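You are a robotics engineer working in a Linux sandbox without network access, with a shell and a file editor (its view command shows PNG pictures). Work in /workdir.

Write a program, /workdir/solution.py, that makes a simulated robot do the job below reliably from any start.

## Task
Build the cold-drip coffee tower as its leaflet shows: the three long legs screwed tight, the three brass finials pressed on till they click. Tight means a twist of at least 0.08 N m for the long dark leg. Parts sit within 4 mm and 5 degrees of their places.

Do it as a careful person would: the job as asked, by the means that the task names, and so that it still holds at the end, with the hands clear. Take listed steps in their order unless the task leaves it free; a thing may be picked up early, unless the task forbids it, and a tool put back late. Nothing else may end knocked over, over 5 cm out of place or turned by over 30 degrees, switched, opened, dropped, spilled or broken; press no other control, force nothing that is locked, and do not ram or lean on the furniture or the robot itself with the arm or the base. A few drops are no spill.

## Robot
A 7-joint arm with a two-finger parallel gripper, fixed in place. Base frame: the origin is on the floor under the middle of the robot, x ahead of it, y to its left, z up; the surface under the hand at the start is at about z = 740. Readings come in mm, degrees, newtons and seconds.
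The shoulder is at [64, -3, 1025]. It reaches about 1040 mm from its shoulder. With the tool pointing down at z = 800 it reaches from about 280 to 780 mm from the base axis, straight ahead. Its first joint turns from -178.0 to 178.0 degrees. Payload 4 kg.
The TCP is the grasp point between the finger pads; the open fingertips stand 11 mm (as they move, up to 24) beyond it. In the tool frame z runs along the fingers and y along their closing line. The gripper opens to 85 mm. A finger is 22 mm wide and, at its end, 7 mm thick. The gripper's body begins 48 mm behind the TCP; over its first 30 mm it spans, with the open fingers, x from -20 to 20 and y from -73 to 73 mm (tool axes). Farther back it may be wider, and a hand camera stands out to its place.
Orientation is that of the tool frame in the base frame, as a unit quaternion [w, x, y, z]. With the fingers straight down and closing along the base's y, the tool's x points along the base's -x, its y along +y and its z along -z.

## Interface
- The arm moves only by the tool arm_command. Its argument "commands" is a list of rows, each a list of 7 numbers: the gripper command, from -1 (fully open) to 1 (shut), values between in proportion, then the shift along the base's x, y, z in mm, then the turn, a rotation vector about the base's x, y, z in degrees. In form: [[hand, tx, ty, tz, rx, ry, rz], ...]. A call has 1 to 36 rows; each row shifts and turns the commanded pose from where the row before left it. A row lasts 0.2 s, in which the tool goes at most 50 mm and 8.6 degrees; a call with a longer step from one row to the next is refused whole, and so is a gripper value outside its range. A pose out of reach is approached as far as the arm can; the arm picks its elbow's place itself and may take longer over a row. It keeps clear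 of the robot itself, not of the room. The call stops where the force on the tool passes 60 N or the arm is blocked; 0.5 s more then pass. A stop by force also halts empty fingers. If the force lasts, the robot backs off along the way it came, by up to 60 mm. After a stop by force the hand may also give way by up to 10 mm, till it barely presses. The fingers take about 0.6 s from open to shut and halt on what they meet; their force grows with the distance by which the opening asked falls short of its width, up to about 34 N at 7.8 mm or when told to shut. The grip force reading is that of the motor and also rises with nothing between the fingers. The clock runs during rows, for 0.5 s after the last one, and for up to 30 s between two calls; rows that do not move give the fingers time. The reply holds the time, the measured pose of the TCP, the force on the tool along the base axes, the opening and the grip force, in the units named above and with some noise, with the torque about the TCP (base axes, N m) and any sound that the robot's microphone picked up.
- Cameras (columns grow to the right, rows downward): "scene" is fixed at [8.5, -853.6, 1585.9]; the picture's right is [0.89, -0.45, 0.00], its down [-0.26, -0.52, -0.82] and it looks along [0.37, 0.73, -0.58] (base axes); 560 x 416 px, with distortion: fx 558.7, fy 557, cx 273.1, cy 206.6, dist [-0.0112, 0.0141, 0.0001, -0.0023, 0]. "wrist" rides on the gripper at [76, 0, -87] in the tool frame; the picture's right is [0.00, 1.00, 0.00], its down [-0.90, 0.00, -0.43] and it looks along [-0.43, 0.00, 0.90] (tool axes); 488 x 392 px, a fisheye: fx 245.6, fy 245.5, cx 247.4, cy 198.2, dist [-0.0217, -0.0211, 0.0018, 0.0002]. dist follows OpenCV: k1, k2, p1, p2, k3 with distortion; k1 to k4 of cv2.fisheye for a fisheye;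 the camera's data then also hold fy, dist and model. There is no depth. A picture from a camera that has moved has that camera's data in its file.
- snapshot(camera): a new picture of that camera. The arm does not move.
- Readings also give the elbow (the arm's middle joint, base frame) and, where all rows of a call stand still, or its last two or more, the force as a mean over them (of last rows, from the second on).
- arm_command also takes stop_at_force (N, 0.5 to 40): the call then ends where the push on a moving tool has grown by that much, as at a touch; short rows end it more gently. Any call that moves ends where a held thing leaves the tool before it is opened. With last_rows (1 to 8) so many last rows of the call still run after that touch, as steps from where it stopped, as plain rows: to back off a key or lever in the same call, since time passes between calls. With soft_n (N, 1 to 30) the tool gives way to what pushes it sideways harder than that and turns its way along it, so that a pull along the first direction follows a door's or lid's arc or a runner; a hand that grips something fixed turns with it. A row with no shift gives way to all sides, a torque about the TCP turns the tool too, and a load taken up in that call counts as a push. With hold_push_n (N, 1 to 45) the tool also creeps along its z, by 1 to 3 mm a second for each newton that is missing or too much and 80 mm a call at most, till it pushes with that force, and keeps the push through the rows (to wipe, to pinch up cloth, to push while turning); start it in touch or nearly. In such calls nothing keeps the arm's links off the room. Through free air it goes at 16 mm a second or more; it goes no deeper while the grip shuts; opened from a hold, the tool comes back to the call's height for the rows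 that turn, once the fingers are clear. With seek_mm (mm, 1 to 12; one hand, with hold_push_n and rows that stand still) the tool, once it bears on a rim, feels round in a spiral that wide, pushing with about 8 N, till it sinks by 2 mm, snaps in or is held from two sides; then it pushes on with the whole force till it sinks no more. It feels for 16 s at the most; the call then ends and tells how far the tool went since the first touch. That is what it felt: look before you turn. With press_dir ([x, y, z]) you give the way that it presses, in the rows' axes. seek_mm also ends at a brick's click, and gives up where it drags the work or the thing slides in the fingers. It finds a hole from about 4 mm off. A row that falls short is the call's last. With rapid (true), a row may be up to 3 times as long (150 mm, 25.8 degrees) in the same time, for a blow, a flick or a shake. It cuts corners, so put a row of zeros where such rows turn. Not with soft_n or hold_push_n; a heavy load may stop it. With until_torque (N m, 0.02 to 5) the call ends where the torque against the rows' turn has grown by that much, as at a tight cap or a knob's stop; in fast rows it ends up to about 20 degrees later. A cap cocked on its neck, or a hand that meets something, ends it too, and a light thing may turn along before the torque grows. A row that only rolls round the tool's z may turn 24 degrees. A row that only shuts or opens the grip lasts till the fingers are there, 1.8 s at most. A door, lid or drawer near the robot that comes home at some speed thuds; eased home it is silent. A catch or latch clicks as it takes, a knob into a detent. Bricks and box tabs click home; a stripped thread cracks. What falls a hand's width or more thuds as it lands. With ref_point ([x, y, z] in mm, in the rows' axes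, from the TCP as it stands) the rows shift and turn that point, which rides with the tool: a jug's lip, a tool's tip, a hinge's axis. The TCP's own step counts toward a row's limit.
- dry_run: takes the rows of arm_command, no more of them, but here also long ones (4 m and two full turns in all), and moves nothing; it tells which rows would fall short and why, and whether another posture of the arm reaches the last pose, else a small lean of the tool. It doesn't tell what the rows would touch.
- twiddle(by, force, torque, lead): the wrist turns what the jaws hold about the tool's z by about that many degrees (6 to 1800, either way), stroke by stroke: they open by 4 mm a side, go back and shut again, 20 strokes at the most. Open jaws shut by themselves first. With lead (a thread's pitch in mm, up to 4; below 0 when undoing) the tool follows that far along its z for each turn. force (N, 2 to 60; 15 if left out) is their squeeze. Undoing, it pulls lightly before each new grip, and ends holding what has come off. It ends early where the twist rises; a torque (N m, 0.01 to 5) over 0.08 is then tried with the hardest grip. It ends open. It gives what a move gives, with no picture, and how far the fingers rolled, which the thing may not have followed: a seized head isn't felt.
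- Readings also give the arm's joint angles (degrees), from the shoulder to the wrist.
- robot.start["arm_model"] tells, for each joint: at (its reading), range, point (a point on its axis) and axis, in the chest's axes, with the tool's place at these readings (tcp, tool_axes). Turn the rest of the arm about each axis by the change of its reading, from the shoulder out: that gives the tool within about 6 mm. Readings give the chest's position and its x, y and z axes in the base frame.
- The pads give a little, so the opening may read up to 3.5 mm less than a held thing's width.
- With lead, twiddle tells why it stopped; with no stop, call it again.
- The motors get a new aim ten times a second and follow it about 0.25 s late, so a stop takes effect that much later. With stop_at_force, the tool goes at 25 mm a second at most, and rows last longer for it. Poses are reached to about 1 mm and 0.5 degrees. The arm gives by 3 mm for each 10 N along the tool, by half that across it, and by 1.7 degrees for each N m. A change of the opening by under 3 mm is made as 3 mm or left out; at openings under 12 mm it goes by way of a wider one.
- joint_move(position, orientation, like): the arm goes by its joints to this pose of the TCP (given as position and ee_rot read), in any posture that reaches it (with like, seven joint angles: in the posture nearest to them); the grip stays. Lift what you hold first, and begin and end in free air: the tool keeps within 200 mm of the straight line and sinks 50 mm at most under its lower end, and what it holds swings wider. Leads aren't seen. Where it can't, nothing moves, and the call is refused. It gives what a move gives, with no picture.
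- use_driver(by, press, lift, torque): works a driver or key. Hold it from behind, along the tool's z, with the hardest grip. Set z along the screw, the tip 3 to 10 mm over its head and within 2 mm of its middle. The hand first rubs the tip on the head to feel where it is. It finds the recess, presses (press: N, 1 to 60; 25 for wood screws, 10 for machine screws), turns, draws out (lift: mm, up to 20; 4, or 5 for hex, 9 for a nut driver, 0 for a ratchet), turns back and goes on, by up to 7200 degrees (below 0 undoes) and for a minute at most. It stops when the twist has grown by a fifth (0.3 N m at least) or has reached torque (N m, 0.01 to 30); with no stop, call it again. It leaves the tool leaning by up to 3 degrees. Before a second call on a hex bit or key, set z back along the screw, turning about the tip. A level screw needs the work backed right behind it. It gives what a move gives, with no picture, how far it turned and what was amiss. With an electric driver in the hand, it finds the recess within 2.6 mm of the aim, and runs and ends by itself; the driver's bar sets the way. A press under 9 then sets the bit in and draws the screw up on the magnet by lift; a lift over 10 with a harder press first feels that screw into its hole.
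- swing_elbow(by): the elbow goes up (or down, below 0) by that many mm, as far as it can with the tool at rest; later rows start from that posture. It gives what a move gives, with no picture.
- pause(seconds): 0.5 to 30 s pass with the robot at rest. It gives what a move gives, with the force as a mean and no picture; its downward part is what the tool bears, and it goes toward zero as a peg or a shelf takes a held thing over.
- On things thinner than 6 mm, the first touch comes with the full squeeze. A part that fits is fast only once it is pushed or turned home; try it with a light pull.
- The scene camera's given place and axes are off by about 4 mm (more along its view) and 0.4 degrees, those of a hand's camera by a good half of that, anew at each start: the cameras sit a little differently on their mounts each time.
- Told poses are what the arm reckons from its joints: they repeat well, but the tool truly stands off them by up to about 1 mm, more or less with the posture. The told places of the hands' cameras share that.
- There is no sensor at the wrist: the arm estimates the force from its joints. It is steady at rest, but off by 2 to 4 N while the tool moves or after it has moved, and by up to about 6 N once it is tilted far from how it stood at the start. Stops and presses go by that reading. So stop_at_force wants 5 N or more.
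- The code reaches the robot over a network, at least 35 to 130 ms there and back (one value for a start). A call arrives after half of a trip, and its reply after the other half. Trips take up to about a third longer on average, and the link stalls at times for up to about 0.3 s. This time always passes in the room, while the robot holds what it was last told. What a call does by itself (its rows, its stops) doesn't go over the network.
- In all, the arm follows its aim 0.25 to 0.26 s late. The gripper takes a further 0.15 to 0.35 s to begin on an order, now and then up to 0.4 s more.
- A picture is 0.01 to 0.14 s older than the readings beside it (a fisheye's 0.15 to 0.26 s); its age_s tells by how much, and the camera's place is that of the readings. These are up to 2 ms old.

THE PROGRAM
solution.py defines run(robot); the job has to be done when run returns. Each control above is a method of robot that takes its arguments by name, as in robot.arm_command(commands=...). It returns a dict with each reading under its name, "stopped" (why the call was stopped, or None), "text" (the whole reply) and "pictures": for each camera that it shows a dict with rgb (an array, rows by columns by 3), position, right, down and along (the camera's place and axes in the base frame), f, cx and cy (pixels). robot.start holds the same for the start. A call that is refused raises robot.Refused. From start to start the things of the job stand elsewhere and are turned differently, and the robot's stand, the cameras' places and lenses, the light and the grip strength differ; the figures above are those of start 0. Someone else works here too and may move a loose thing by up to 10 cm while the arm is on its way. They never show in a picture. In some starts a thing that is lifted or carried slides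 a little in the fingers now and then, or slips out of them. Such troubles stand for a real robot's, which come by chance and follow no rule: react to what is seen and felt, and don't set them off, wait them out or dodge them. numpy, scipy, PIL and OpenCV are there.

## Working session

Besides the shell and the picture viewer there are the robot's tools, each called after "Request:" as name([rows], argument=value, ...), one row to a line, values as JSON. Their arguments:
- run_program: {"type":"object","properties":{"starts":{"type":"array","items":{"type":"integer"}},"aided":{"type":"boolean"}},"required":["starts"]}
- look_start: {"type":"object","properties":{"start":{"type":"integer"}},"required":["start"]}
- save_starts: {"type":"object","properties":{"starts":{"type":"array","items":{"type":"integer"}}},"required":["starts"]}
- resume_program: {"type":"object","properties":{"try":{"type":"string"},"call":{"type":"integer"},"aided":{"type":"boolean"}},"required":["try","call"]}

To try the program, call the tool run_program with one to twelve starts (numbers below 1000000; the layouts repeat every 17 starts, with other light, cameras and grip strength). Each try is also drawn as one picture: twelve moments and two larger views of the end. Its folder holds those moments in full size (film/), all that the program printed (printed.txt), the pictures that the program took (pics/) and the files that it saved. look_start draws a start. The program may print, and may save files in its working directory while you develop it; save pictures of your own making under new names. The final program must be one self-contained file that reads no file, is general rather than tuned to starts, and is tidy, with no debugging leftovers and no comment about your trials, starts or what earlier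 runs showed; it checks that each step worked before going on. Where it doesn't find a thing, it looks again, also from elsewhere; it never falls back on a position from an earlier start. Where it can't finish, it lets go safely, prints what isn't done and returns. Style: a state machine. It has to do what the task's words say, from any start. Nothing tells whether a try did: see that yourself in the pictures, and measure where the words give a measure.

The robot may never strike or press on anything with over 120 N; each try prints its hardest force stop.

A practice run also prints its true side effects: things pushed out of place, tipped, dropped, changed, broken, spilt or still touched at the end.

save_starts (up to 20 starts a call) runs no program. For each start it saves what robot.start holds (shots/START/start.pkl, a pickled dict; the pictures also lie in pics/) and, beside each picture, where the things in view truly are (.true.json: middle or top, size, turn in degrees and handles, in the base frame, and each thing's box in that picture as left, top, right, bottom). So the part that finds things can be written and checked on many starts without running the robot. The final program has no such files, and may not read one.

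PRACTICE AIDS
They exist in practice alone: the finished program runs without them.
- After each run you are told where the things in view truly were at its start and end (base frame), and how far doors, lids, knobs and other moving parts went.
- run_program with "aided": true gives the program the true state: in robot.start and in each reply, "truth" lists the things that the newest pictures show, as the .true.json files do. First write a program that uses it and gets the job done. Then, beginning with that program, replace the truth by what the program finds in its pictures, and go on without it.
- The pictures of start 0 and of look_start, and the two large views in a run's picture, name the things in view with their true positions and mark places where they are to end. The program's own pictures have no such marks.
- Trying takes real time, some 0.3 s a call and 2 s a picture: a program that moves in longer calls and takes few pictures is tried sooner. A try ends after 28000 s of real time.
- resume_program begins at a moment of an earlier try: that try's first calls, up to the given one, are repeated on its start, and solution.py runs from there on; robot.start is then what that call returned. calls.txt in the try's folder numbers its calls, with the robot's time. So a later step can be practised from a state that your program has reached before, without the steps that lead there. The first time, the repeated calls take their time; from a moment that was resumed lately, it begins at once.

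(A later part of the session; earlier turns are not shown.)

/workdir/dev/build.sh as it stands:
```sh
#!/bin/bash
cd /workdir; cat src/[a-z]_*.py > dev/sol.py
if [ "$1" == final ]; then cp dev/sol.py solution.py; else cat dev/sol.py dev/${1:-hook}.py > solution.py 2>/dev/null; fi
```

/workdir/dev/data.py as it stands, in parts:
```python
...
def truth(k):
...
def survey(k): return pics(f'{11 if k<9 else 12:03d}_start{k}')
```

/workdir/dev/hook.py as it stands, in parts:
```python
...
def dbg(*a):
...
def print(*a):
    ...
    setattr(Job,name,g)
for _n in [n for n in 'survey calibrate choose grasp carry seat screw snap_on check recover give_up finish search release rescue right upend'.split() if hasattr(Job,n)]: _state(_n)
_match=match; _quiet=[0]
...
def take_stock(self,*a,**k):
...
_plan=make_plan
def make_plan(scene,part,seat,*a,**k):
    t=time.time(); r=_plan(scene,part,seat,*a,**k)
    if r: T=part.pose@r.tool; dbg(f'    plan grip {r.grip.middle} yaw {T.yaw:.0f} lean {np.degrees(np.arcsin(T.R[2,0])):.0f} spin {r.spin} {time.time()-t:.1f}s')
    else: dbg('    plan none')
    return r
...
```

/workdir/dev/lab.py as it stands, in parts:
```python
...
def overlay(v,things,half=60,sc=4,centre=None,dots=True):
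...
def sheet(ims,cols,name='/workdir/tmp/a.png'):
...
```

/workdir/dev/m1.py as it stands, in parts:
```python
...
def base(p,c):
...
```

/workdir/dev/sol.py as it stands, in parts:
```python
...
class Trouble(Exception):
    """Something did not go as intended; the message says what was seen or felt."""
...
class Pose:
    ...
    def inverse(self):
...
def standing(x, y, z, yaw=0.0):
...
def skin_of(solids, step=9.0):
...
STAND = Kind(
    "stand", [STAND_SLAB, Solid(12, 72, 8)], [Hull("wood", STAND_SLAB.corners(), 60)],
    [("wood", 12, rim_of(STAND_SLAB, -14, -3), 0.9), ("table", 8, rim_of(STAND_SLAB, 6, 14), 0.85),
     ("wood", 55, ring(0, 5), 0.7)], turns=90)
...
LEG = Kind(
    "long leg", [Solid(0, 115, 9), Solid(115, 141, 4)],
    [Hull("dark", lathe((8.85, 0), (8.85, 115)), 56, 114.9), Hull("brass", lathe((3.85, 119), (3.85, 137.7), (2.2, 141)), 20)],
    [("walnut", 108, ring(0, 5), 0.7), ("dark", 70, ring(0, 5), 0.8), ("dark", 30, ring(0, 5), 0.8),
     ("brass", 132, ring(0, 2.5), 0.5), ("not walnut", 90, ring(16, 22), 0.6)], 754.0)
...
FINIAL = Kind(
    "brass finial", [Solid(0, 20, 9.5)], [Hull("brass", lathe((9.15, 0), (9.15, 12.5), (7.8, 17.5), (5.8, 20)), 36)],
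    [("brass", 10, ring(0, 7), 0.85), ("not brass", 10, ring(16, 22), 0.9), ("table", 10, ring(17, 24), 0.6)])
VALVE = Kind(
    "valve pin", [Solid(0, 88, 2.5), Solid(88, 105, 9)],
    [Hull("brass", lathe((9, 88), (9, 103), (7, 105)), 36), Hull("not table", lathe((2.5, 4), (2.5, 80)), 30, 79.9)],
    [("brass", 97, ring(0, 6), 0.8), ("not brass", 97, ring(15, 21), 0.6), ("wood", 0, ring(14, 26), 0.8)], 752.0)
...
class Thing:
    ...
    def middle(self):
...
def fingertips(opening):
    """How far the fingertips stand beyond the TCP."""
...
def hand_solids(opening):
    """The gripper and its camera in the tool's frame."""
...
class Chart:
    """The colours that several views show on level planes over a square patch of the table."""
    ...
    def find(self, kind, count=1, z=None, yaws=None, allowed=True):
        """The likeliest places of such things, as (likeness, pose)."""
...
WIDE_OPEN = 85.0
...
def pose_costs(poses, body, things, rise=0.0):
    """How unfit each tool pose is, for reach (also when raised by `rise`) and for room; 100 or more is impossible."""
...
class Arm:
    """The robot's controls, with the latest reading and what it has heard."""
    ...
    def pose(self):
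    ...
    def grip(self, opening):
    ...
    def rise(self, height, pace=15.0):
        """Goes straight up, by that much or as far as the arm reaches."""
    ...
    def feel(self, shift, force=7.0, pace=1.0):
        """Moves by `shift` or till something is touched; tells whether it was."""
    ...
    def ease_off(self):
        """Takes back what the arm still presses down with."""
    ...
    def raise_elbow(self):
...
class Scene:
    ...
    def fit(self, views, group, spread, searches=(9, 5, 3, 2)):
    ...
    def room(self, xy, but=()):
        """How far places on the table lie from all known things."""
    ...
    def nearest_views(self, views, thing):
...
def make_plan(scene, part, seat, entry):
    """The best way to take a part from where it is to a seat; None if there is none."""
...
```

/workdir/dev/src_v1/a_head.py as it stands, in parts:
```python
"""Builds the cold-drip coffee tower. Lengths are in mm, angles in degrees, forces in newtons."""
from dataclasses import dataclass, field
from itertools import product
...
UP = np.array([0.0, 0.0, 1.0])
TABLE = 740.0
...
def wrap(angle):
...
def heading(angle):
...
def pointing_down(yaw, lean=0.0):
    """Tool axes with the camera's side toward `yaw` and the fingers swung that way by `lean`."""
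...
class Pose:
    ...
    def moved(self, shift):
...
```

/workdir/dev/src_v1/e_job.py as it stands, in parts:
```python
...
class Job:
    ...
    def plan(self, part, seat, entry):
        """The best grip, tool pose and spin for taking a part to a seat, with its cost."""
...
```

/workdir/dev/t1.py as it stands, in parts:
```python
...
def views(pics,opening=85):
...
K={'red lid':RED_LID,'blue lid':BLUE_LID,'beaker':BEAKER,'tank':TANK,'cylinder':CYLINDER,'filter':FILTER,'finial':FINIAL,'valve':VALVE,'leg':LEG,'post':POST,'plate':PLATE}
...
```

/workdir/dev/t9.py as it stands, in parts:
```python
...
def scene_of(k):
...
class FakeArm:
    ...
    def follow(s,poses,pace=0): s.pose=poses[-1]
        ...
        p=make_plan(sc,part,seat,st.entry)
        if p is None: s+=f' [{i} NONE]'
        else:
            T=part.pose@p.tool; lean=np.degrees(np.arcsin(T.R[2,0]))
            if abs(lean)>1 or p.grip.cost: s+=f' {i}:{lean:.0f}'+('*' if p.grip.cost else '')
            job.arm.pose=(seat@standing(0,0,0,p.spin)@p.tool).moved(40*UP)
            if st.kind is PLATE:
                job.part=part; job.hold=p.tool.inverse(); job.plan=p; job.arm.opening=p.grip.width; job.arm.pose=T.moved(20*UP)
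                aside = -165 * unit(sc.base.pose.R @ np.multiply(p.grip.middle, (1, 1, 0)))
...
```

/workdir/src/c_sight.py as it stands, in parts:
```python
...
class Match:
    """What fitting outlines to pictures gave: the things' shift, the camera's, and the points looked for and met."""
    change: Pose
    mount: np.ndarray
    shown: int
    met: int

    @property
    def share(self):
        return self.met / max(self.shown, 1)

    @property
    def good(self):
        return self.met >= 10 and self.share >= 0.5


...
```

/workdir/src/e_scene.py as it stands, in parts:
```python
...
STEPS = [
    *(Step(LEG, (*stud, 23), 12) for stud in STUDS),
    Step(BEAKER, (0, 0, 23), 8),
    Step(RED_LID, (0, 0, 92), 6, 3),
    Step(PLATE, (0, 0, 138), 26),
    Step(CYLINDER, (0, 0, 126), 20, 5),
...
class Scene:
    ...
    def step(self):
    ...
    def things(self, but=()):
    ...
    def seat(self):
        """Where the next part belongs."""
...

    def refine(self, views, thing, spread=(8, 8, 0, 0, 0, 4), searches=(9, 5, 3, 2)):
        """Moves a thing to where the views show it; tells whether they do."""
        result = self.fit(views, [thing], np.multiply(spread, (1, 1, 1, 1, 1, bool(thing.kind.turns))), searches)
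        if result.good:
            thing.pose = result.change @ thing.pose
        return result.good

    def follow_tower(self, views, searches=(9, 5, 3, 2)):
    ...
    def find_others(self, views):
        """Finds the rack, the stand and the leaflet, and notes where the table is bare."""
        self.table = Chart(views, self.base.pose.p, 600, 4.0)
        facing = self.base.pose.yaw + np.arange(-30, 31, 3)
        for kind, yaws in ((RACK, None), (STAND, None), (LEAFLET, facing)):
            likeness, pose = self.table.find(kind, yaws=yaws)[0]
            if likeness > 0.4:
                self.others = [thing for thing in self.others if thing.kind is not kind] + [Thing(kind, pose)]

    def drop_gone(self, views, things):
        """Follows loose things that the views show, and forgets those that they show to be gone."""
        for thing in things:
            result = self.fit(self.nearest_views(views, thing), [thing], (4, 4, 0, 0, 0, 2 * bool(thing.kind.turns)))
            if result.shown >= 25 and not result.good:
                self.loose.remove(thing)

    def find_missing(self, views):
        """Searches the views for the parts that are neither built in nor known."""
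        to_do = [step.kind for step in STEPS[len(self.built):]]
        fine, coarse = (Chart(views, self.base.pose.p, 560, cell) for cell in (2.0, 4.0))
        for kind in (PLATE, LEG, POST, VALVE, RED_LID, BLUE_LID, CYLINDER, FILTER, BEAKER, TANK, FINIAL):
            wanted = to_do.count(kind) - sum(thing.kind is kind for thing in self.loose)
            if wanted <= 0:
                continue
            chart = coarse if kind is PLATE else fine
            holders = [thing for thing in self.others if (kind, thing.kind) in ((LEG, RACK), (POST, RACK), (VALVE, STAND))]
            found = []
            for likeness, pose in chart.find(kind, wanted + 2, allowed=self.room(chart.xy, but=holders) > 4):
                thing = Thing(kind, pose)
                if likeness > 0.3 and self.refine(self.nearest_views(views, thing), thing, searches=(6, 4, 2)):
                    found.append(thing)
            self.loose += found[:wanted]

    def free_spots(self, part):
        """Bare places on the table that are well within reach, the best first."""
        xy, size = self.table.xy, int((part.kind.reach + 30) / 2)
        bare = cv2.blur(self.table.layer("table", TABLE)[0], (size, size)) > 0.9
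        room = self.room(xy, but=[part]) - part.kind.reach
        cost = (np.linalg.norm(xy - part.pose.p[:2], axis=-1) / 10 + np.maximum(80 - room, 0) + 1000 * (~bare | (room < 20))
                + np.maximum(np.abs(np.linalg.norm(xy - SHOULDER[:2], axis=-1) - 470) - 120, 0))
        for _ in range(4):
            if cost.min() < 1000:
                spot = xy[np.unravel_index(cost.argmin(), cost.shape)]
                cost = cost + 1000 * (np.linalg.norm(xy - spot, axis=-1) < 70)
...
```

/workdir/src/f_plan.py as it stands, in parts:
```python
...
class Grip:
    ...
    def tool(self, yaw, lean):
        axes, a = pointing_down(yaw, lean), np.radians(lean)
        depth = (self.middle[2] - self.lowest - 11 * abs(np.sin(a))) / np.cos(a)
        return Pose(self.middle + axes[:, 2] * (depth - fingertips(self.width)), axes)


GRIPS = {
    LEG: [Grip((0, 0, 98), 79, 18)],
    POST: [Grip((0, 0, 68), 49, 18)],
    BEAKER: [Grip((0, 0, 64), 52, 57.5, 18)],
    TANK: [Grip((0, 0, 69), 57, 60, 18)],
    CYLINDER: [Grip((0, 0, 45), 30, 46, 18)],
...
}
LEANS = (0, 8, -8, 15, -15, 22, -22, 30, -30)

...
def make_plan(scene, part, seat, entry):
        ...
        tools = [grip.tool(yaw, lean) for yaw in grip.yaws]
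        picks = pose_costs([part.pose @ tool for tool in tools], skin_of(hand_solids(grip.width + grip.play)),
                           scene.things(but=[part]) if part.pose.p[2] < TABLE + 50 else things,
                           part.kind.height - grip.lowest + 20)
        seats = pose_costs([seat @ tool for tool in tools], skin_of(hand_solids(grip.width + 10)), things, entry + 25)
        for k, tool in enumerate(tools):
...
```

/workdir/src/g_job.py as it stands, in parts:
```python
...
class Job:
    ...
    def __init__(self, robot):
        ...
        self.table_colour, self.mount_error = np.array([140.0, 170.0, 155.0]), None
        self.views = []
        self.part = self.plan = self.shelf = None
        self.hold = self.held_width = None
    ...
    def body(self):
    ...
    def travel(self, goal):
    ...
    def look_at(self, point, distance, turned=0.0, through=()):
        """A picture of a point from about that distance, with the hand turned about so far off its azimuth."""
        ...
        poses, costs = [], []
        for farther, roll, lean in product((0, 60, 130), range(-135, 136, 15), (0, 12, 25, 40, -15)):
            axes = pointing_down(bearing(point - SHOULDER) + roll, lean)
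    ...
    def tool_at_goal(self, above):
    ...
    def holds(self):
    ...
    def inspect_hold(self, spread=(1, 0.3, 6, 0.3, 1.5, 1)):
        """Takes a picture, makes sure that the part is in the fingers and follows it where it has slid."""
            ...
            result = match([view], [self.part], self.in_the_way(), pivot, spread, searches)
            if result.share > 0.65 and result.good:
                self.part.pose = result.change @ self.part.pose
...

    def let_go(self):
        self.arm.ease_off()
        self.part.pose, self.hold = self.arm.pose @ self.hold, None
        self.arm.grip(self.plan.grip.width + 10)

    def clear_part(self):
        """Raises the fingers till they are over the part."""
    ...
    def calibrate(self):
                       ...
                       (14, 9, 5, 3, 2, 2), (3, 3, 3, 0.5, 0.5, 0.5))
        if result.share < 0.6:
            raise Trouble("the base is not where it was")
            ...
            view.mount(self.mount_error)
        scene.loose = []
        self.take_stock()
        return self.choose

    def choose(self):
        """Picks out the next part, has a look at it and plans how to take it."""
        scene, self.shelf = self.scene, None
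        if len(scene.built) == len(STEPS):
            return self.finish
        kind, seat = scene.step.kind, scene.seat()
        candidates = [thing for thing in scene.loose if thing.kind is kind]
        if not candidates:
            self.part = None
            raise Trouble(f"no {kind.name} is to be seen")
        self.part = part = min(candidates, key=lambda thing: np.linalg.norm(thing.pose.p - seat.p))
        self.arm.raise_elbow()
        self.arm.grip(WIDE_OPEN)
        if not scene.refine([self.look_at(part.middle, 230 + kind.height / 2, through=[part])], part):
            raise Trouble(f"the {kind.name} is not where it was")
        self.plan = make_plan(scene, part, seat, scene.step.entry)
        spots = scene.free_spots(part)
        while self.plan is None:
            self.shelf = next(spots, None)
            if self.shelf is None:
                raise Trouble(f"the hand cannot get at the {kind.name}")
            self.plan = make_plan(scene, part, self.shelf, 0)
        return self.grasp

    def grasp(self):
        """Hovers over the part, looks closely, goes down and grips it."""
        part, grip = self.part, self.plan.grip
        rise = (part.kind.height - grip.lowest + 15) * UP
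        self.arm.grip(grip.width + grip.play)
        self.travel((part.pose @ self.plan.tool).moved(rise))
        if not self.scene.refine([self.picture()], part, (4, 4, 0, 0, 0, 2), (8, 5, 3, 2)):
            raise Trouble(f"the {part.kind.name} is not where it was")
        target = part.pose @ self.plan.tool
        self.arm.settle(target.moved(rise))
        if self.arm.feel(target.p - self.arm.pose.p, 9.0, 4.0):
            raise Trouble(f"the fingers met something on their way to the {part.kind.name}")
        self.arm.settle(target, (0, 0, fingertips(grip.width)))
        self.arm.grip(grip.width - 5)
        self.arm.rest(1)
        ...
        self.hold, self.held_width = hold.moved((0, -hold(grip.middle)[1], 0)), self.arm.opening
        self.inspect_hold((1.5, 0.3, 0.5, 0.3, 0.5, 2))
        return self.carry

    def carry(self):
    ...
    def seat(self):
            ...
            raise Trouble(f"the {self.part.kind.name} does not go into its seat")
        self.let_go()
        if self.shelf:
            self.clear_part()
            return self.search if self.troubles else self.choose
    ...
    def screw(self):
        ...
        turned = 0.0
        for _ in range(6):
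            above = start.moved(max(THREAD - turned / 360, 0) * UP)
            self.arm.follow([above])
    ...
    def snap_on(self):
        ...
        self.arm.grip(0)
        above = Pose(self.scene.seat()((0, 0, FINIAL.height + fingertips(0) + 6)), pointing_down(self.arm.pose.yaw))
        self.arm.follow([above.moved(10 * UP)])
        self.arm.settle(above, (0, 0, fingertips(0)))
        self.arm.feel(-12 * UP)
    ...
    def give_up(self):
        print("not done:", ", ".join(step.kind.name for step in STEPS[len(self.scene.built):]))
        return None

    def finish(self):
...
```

```bash
cd /workdir/dev; cat > t11.py <<'EOF'
from t9 import *
from t1 import views,K
from data import truth,survey
ims=[]
for k,n in ((1,'valve'),(13,'valve'),(13,'tank'),(0,'valve')):
    V=views(survey(k)); T=truth(k); sc=scene_of(k); kind=K[n]; sc.loose=[t for t in sc.loose if t.kind is not kind]
    ch=Chart(V,sc.base.pose.p,560,2.0)
    holders=[t for t in sc.others if (kind,t.kind) in ((VALVE,STAND),)]
    for l,p in ch.find(kind,2,allowed=sc.room(ch.xy,but=holders)>4):
        th=Thing(kind,p); nv=sc.nearest_views(V,th); r=sc.fit(nv,[th],(8,8,0,0,0,0),(6,4,2))
        print(k,n,round(l,2),p.p,T[n],r.met,r.shown,len(nv))
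    th=Thing(kind,standing(*T[n][0][:2],kind.rests_at))
    for v in sc.nearest_views(V,th): ims.append(overlay(v,[th],half=40,sc=3))
sheet(ims,6)
EOF
python3 t11.py
```

```text
1 valve 1.05 [457.65 -83.32 752.  ] [(454.0, -81.0, -99.0)] 67 149 3
1 valve 0.76 [ 641.65 -425.32  752.  ] [(454.0, -81.0, -99.0)] 23 188 3
13 valve 1.06 [382.35  11.53 752.  ] [(382.0, 3.0, -104.0)] 54 138 3
13 valve 0.71 [ 642.35 -376.47  752.  ] [(382.0, 3.0, -104.0)] 18 187 3
13 tank 0.7 [394.35 185.53 740.  ] [(394.0, 180.0, -88.0)] 88 180 3
13 tank 0.25 [766.35 219.53 740.  ] [(394.0, 180.0, -88.0)] 12 161 3
0 valve 1.1 [340.05 -10.46 752.  ] [(337.0, -9.0, -118.0)] 70 126 3
0 valve 0.73 [350.05   3.54 752.  ] [(337.0, -9.0, -118.0)] 38 167 3
```

View /workdir/tmp/a.png

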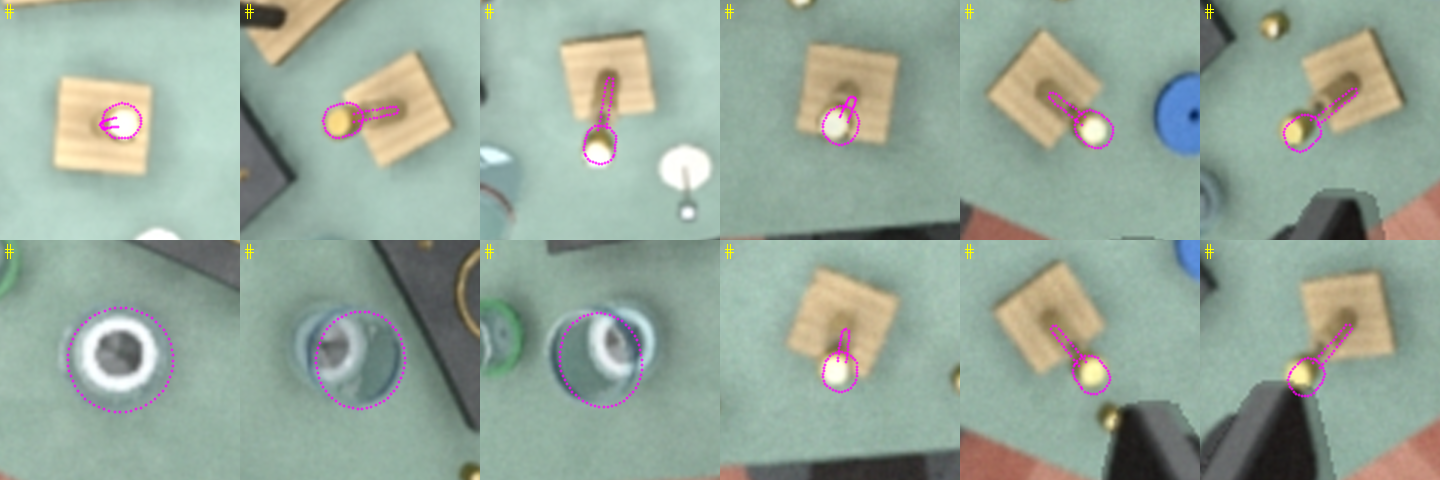

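```bash
cd /workdir; python3 - <<'EOF'
import re
def sub(f,a,b,c=1):
    s=open(f).read(); assert s.count(a)>=1,(f,a); open(f,'w').write(s.replace(a,b) if c==0 else s.replace(a,b,c))
# grips with steep leans
sub('src/f_plan.py','''        axes, a = pointing_down(yaw, lean), np.radians(lean)
        depth = (self.middle[2] - self.lowest - 11 * abs(np.sin(a))) / np.cos(a)
        return Pose(self.middle + axes[:, 2] * (depth - fingertips(self.width)), axes)
''','''        """The tool's pose with the pads' lowest corner at that level and their width centred on the middle."""
        axes, a, side = pointing_down(yaw, lean), np.radians(abs(lean)) + 1e-9, 1 if lean >= 0 else -1
        height = self.middle[2] - self.lowest
        behind = height * np.tan(a)
        ahead = min(height / np.tan(a), 22 / np.cos(a) - behind)
        corner = self.middle - height * UP - side * heading(yaw) * (ahead - behind) / 2
        return Pose(corner - axes @ (-11 * side, 0, fingertips(self.width)), axes)
''')
sub('src/f_plan.py','LEANS = (0, 8, -8, 15, -15, 22, -22, 30, -30)','LEANS = (0, 8, -8, 15, -15, 22, -22, 30, -30, 40, 50)')
sub('src/e_scene.py','''    def refine(self, views, thing, spread=(8, 8, 0, 0, 0, 4), searches=(9, 5, 3, 2)):
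        """Moves a thing to where the views show it; tells whether they do."""
        result = self.fit(views, [thing], np.multiply(spread, (1, 1, 1, 1, 1, bool(thing.kind.turns))), searches)
        if result.good:
            thing.pose = result.change @ thing.pose
        return result.good
''','''    def refine(self, views, thing, spread=(8, 8, 0, 0, 0, 4), searches=(9, 5, 3, 2), share=0.5):
        """Moves a thing to where the views show it; tells whether they show that share of its outline."""
        result = self.fit(views, [thing], np.multiply(spread, (1, 1, 1, 1, 1, bool(thing.kind.turns))), searches)
        if result.reaches(share):
            thing.pose = result.change @ thing.pose
        return result.reaches(share)
''')
sub('src/c_sight.py','''    @property
    def share(self):
        return self.met / max(self.shown, 1)

    @property
    def good(self):
        return self.met >= 10 and self.share >= 0.5
''','''    def reaches(self, share=0.5):
        return self.met >= max(10, share * self.shown)
''')
sub('src/e_scene.py','''        if result.good:
            for thing in self.tower:
                thing.pose = result.change @ thing.pose
        return result.good''','''        if result.reaches():
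            for thing in self.tower:
                thing.pose = result.change @ thing.pose
        return result.reaches()''')
sub('src/e_scene.py','result.shown >= 25 and not result.good','result.shown >= 25 and not result.reaches(0.38)')
sub('src/e_scene.py','searches=(6, 4, 2)):','searches=(6, 4, 2), share=0.38):')
sub('src/e_scene.py','''                self.others = [thing for thing in self.others if thing.kind is not kind] + [Thing(kind, pose)]
''','''                self.others = [thing for thing in self.others if thing.kind is not kind] + [Thing(kind, pose)]
                self.refine(self.nearest_views(views, self.others[-1]), self.others[-1], share=0.38)
''')
sub('src/g_job.py','result.share > 0.65 and result.good','result.reaches(0.65)')
sub('src/g_job.py','if result.share < 0.6:','if not result.reaches(0.6):')
sub('src/g_job.py','''        scene.loose = []
        self.take_stock()''','''        scene.loose = []
        scene.find_others(self.views)
        self.take_stock()''')
sub('src/g_job.py','''        above = Pose(self.scene.seat()((0, 0, FINIAL.height + fingertips(0) + 6)), pointing_down(self.arm.pose.yaw))
        self.arm.follow([above.moved(10 * UP)])
''','''        top = self.scene.seat()((0, 0, FINIAL.height + 7))
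        leans = [(yaw, lean) for lean in (0, 6, -6, 12, -12) for yaw in range(0, 360, 15)]
        poses = [Pose(top, pointing_down(*way)) @ Pose((0, 0, -fingertips(0))) for way in leans]
        costs = pose_costs(poses, self.body(), self.scene.things(but=[self.part]), 10)
        above = poses[np.argmin(costs + [abs(lean) / 3 + abs(wrap(yaw - self.arm.pose.yaw)) / 90 for yaw, lean in leans])]
        self.travel(above.moved(10 * UP))
''')
sub('src/g_job.py','''        print("not done:", ", ".join(step.kind.name for step in STEPS[len(self.scene.built):]))
        return None
''','''        """Puts down what is in the hand, gets clear and tells what is missing."""
        with suppress(Trouble, self.robot.Refused, StopIteration):
            if self.holds():
                self.shelf = next(self.scene.free_spots(self.part))
                self.travel(self.tool_at_goal(20))
        with suppress(Trouble, self.robot.Refused):
            if self.holds():
                self.arm.feel(-(self.arm.pose.p[2] - TABLE) * UP, pace=4.0)
            self.arm.grip(self.arm.opening + 12)
            self.arm.rise(100)
        print("not done:", ", ".join(step.kind.name for step in STEPS[len(self.scene.built):]))
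        return None
''')
sub('src/a_head.py','from dataclasses','from contextlib import suppress\nfrom dataclasses')
sub('src/g_job.py','''        self.part = part = min(candidates, key=lambda thing: np.linalg.norm(thing.pose.p - seat.p))
''','''        if self.part not in candidates:
            self.part = min(candidates, key=lambda thing: np.linalg.norm(thing.pose.p - seat.p))
        part = self.part
''')
sub('src/g_job.py','''        self.inspect_hold((1.5, 0.3, 0.5, 0.3, 0.5, 2))
        return self.carry
''','''        if part.kind in (LEG, FINIAL) and np.linalg.norm(part.pose.p - self.scene.seat().p) < 8:
            return self.release
        self.inspect_hold((1.5, 0.3, 0.5, 0.3, 0.5, 2))
        return self.carry
''')
sub('src/g_job.py','''        self.let_go()
        if self.shelf:
            self.clear_part()''','''        return self.release

    def release(self):
        self.arm.ease_off()
        self.part.pose, self.hold = self.arm.pose @ self.hold, None
        self.arm.grip(self.plan.grip.width + 10)
        if self.shelf:
            self.clear_part()''')
sub('src/g_job.py','''    def let_go(self):
        self.arm.ease_off()
        self.part.pose, self.hold = self.arm.pose @ self.hold, None
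        self.arm.grip(self.plan.grip.width + 10)

''','')
sub('src/g_job.py','product((0, 60, 130), range(-135, 136, 15), (0, 12, 25, 40, -15))','product((0, 60, 130, 220), range(-150, 151, 15), (0, 12, 25, 40, 55, -15))')
EOF
cat >> dev/hook.py <<'EOF'
_send=Arm.send
def send(self,steps,**o):
    r=_send(self,steps,**o)
    if len(steps)==2 and steps[0][2]==-2: dbg('      push',self.pose.p[2].round(1),self.force,self.heard)
    return r
Arm.send=send
EOF
dev/build.sh; cd dev;  export OMP_NUM_THREADS=1; (python3 t8.py 1 3 9 13 11 > ../tmp/p1.txt 2>&1; python3 t9.py 1 3 9  >> ../tmp/p1.txt 2>&1 &  python3 t9.py 11 13 0 > ../tmp/p2.txt 2>&1; wait); cat ../tmp/p1.txt ../tmp/p2.txt
```

```text
1 rack[  77. -199.]2 stan[ -71. -176.]81 leaf[230. 222.]0 21s
3 rack[  58. -211.]5 stan[-162. -226.]83 leaf[222. 190.]0 20s
9 rack[  71. -215.]169 stan[-133.  -81.]1 leaf[226. 238.]-9 !beaker 1/1 e6 !plate 2/2 e6 19s
13 rack[  55. -196.]5 stan[-141. -144.]76 leaf[240. 208.]3 19s
11 rack[  67. -186.]-180 stan[-103. -190.]107 leaf[227. 240.]-3 20s
1: 3:-8 4:-15 6:8 12:-15 13:-8 17:8 53s
3: 3:-8 4:-15 5:15 [12 NONE] [13 NONE] 14:15 16:8 17:15 47s
9: 0:8 [3 NONE] 4:-8 5:22 6:-8 7:15 8:8 [12 NONE] 13:-8 14:15 17:15 51s
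11: 3:-8 4:15 11:8 12:-15 13:-8 14:-8 17:8 49s
13: 3:-8 4:-15 13:-22 17:8 51s
0: 3:-8 4:-15 5:8 12:-8 13:-15 14:-15 47s
```

```bash
cd /workdir/dev; python3 - <<'EOF'
s=open('t9.py').read()
s=s.replace("""        if p is None: s+=f' [{i} NONE]'
""","""        if p is None:
            for spot in sc.free_spots(part):
                p=make_plan(sc,part,spot,0)
                if p:
                    s+=f' [{i} relay {np.degrees(np.arcsin((part.pose@p.tool).R[2,0])):.0f}]'; part.pose=spot; p=make_plan(sc,part,seat,st.entry); break
        if p is None: s+=f' [{i} NONE]'
""")
open('t9.py','w').write(s)
EOF
export OMP_NUM_THREADS=1; python3 t9.py 3 & python3 t9.py 9; wait; python3 t10.py | cut -c1-150
```

```text
3: 3:-8 4:-15 5:15 [12 NONE] [13 NONE] 14:15 16:8 17:15 62s
9: 0:8 [3 relay 15] 3:-8 4:-8 5:22 6:-8 7:15 8:8 [12 NONE] 13:-8 14:15 17:15 66s
3 12 part [696.47 292.42 740.  ] r 700.434997726746 az 24.675750891107597 base [577.12 297.25 740.  ] 0.09252485203244572 rel [119.34  -5.02   0.  ]
   0 pick 105.5 0 seat 103.9 0
   8 pick 104.5 0 seat 5.7 11
   -8 pick 103.7 0 seat 7.6 8
   15 pick 104.7 0 seat 5.6 11
   -15 pick 104.1 0 seat 6.9 8
   22 pick 105.0 0 seat 5.7 11
   -22 pick 104.4 0 seat 6.8 8
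   30 pick 102.9 0 seat 5.7 12
   -30 pick 104.8 0 seat 6.5 10
   40 pick 110.3 0 seat 6.3 12
   50 pick 104.6 0 seat 6.9 11
9 3 part [739.51 350.2  740.  ] r 764.4438846404552 az 27.265515044535135 base [629.38 198.   740.  ] 0.1167624619574467 rel [110.44 151.97   0.  ]
   0 pick 112.0 0 seat 8.0 1
   8 pick 107.8 0 seat 106.0 0
   -8 pick 111.8 0 seat 5.9 3
   15 pick 0.2 6 seat 106.3 0
   -15 pick 3.0 3 seat 108.6 0
   22 pick 0.0 8 seat 106.2 0
   -22 pick 1.6 6 seat 103.8 0
   30 pick 0.2 9 seat 103.7 0
   -30 pick 1.2 6 seat 104.7 0
   40 pick 0.8 7 seat 104.5 0
   50 pick 1.1 5 seat 104.4 0
9 12 part [753.06 159.14 740.  ] r 711.0987593091613 az 12.932029559725686 base [629.38 198.   740.  ] 0.1167624619574467 rel [123.61 -39.12   0.  ]
   0 pick 108.2 0 seat 109.7 0
   8 pick 105.9 0 seat 5.8 9
   -8 pick 105.3 0 seat 8.1 6
   15 pick 104.5 0 seat 5.6 11
   -15 pick 104.1 0 seat 7.1 8
   22 pick 106.3 0 seat 5.7 11
   -22 pick 105.8 0 seat 6.8 8
   30 pick 103.1 0 seat 5.7 11
   -30 pick 104.4 0 seat 6.6 9
   40 pick 104.8 0 seat 6.2 11
   50 pick 112.6 0 seat 6.8 10
```

```bash
cd /workdir; python3 - <<'EOF'
def sub(f,a,b,c=1):
    s=open(f).read(); assert s.count(a)>=1,(f,a); open(f,'w').write(s.replace(a,b) if c==0 else s.replace(a,b,c))
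sub('src/f_plan.py','''def make_plan(''','''def pick_costs(part, grip, lean, things):
    return pose_costs([part.pose @ grip.tool(yaw, lean) for yaw in grip.yaws], skin_of(hand_solids(grip.width + grip.play)),
                      things, part.kind.height - grip.lowest + 20)


def boxed_in(scene, part):
    """Whether the tower, as it will stand when the part's turn comes, keeps the hand off the part."""
    before = STEPS[:max(k for k, step in enumerate(STEPS) if step.kind is part.kind)]
    tower = [scene.base] + [Thing(step.kind, scene.base.pose @ Pose(step.place)) for step in before]
    return not any(pick_costs(part, grip, lean, tower + scene.others).min() < 9 for lean in LEANS[:9] for grip in GRIPS[part.kind])


def make_plan(''')
sub('src/f_plan.py','''        picks = pose_costs([part.pose @ tool for tool in tools], skin_of(hand_solids(grip.width + grip.play)),
                           scene.things(but=[part]) if part.pose.p[2] < TABLE + 50 else things,
                           part.kind.height - grip.lowest + 20)
''','''        picks = pick_costs(part, grip, lean, scene.things(but=[part]) if part.pose.p[2] < TABLE + 50 else things)
''')
s=open('src/g_job.py').read()
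i=s.index('    def choose(self):'); j=s.index('    def grasp(self):')
s=s[:i]+'''    def choose(self):
        """Picks out the next part, or first one that the growing tower would box in."""
        scene = self.scene
        if len(scene.built) == len(STEPS):
            return self.finish
        kind = scene.step.kind
        unchecked = [thing for thing in scene.loose if thing.kind is not kind and thing not in self.checked]
        for thing in unchecked:
            self.checked.append(thing)
            if boxed_in(scene, thing):
                self.part = thing
                return self.prepare
        candidates = [thing for thing in scene.loose if thing.kind is kind]
        if not candidates:
            self.part = None
            raise Trouble(f"no {kind.name} is to be seen")
        if self.part not in candidates:
            self.part = min(candidates, key=lambda thing: np.linalg.norm(thing.pose.p - scene.seat().p))
        return self.prepare

    def prepare(self):
        """Has a look at the part and plans how to take it to its seat, or else to a better place on the table."""
        scene, part = self.scene, self.part
        self.arm.raise_elbow()
        self.arm.grip(WIDE_OPEN)
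        if not scene.refine([self.look_at(part.middle, 230 + part.kind.height / 2, through=[part])], part):
            raise Trouble(f"the {part.kind.name} is not where it was")
        self.shelf = None
        self.plan = make_plan(scene, part, scene.seat(), scene.step.entry) if part.kind is scene.step.kind else None
        spots = (spot for spot in scene.free_spots(part) if not boxed_in(scene, Thing(part.kind, spot)))
        while self.plan is None:
            self.shelf = next(spots, None)
            if self.shelf is None:
                raise Trouble(f"the hand cannot get at the {part.kind.name}")
            self.plan = make_plan(scene, part, self.shelf, 0)
        return self.grasp

'''+s[j:]
s=s.replace("self.views = []\n        self.part","self.views, self.checked = [], []\n        self.part")
open('src/g_job.py','w').write(s)
sub('src/e_scene.py','for _ in range(4):\n            if cost.min()','for _ in range(6):\n            if cost.min()')
sub('dev/hook.py','choose grasp','prepare grasp')
EOF
dev/build.sh; cd dev; cat > t10.py <<'EOF'
from t9 import *
for k in range(17):
    sc=scene_of(k); t0=time.time()
    print(k,[(t.kind.name,sc.base.pose.inverse()(t.pose.p).round(), [(s.p[:2].round(),boxed_in(sc,Thing(t.kind,s))) for s in sc.free_spots(t)][:1]) for t in sc.loose if boxed_in(sc,t)],round(time.time()-t0,1))
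EOF
python3 t10.py
```

```text
0 [] 1.4
1 [] 2.1
2 [] 1.6
3 [('brass finial', array([173.,  49.,   0.]), [(array([523., -65.]), False)]), ('brass finial', array([119.,  -5.,   0.]), [(array([523., -65.]), False)])] 4.6
4 [] 1.4
5 [] 2.1
6 [] 2.2
7 [] 1.1
8 [] 2.2
9 [('brass finial', array([124., -39.,   0.]), [(array([551.,   0.]), False)])] 3.4
10 [] 1.3
11 [] 1.9
12 [] 1.3
13 [] 1.9
14 [] 1.6
15 [] 1.4
16 [] 1.3
```

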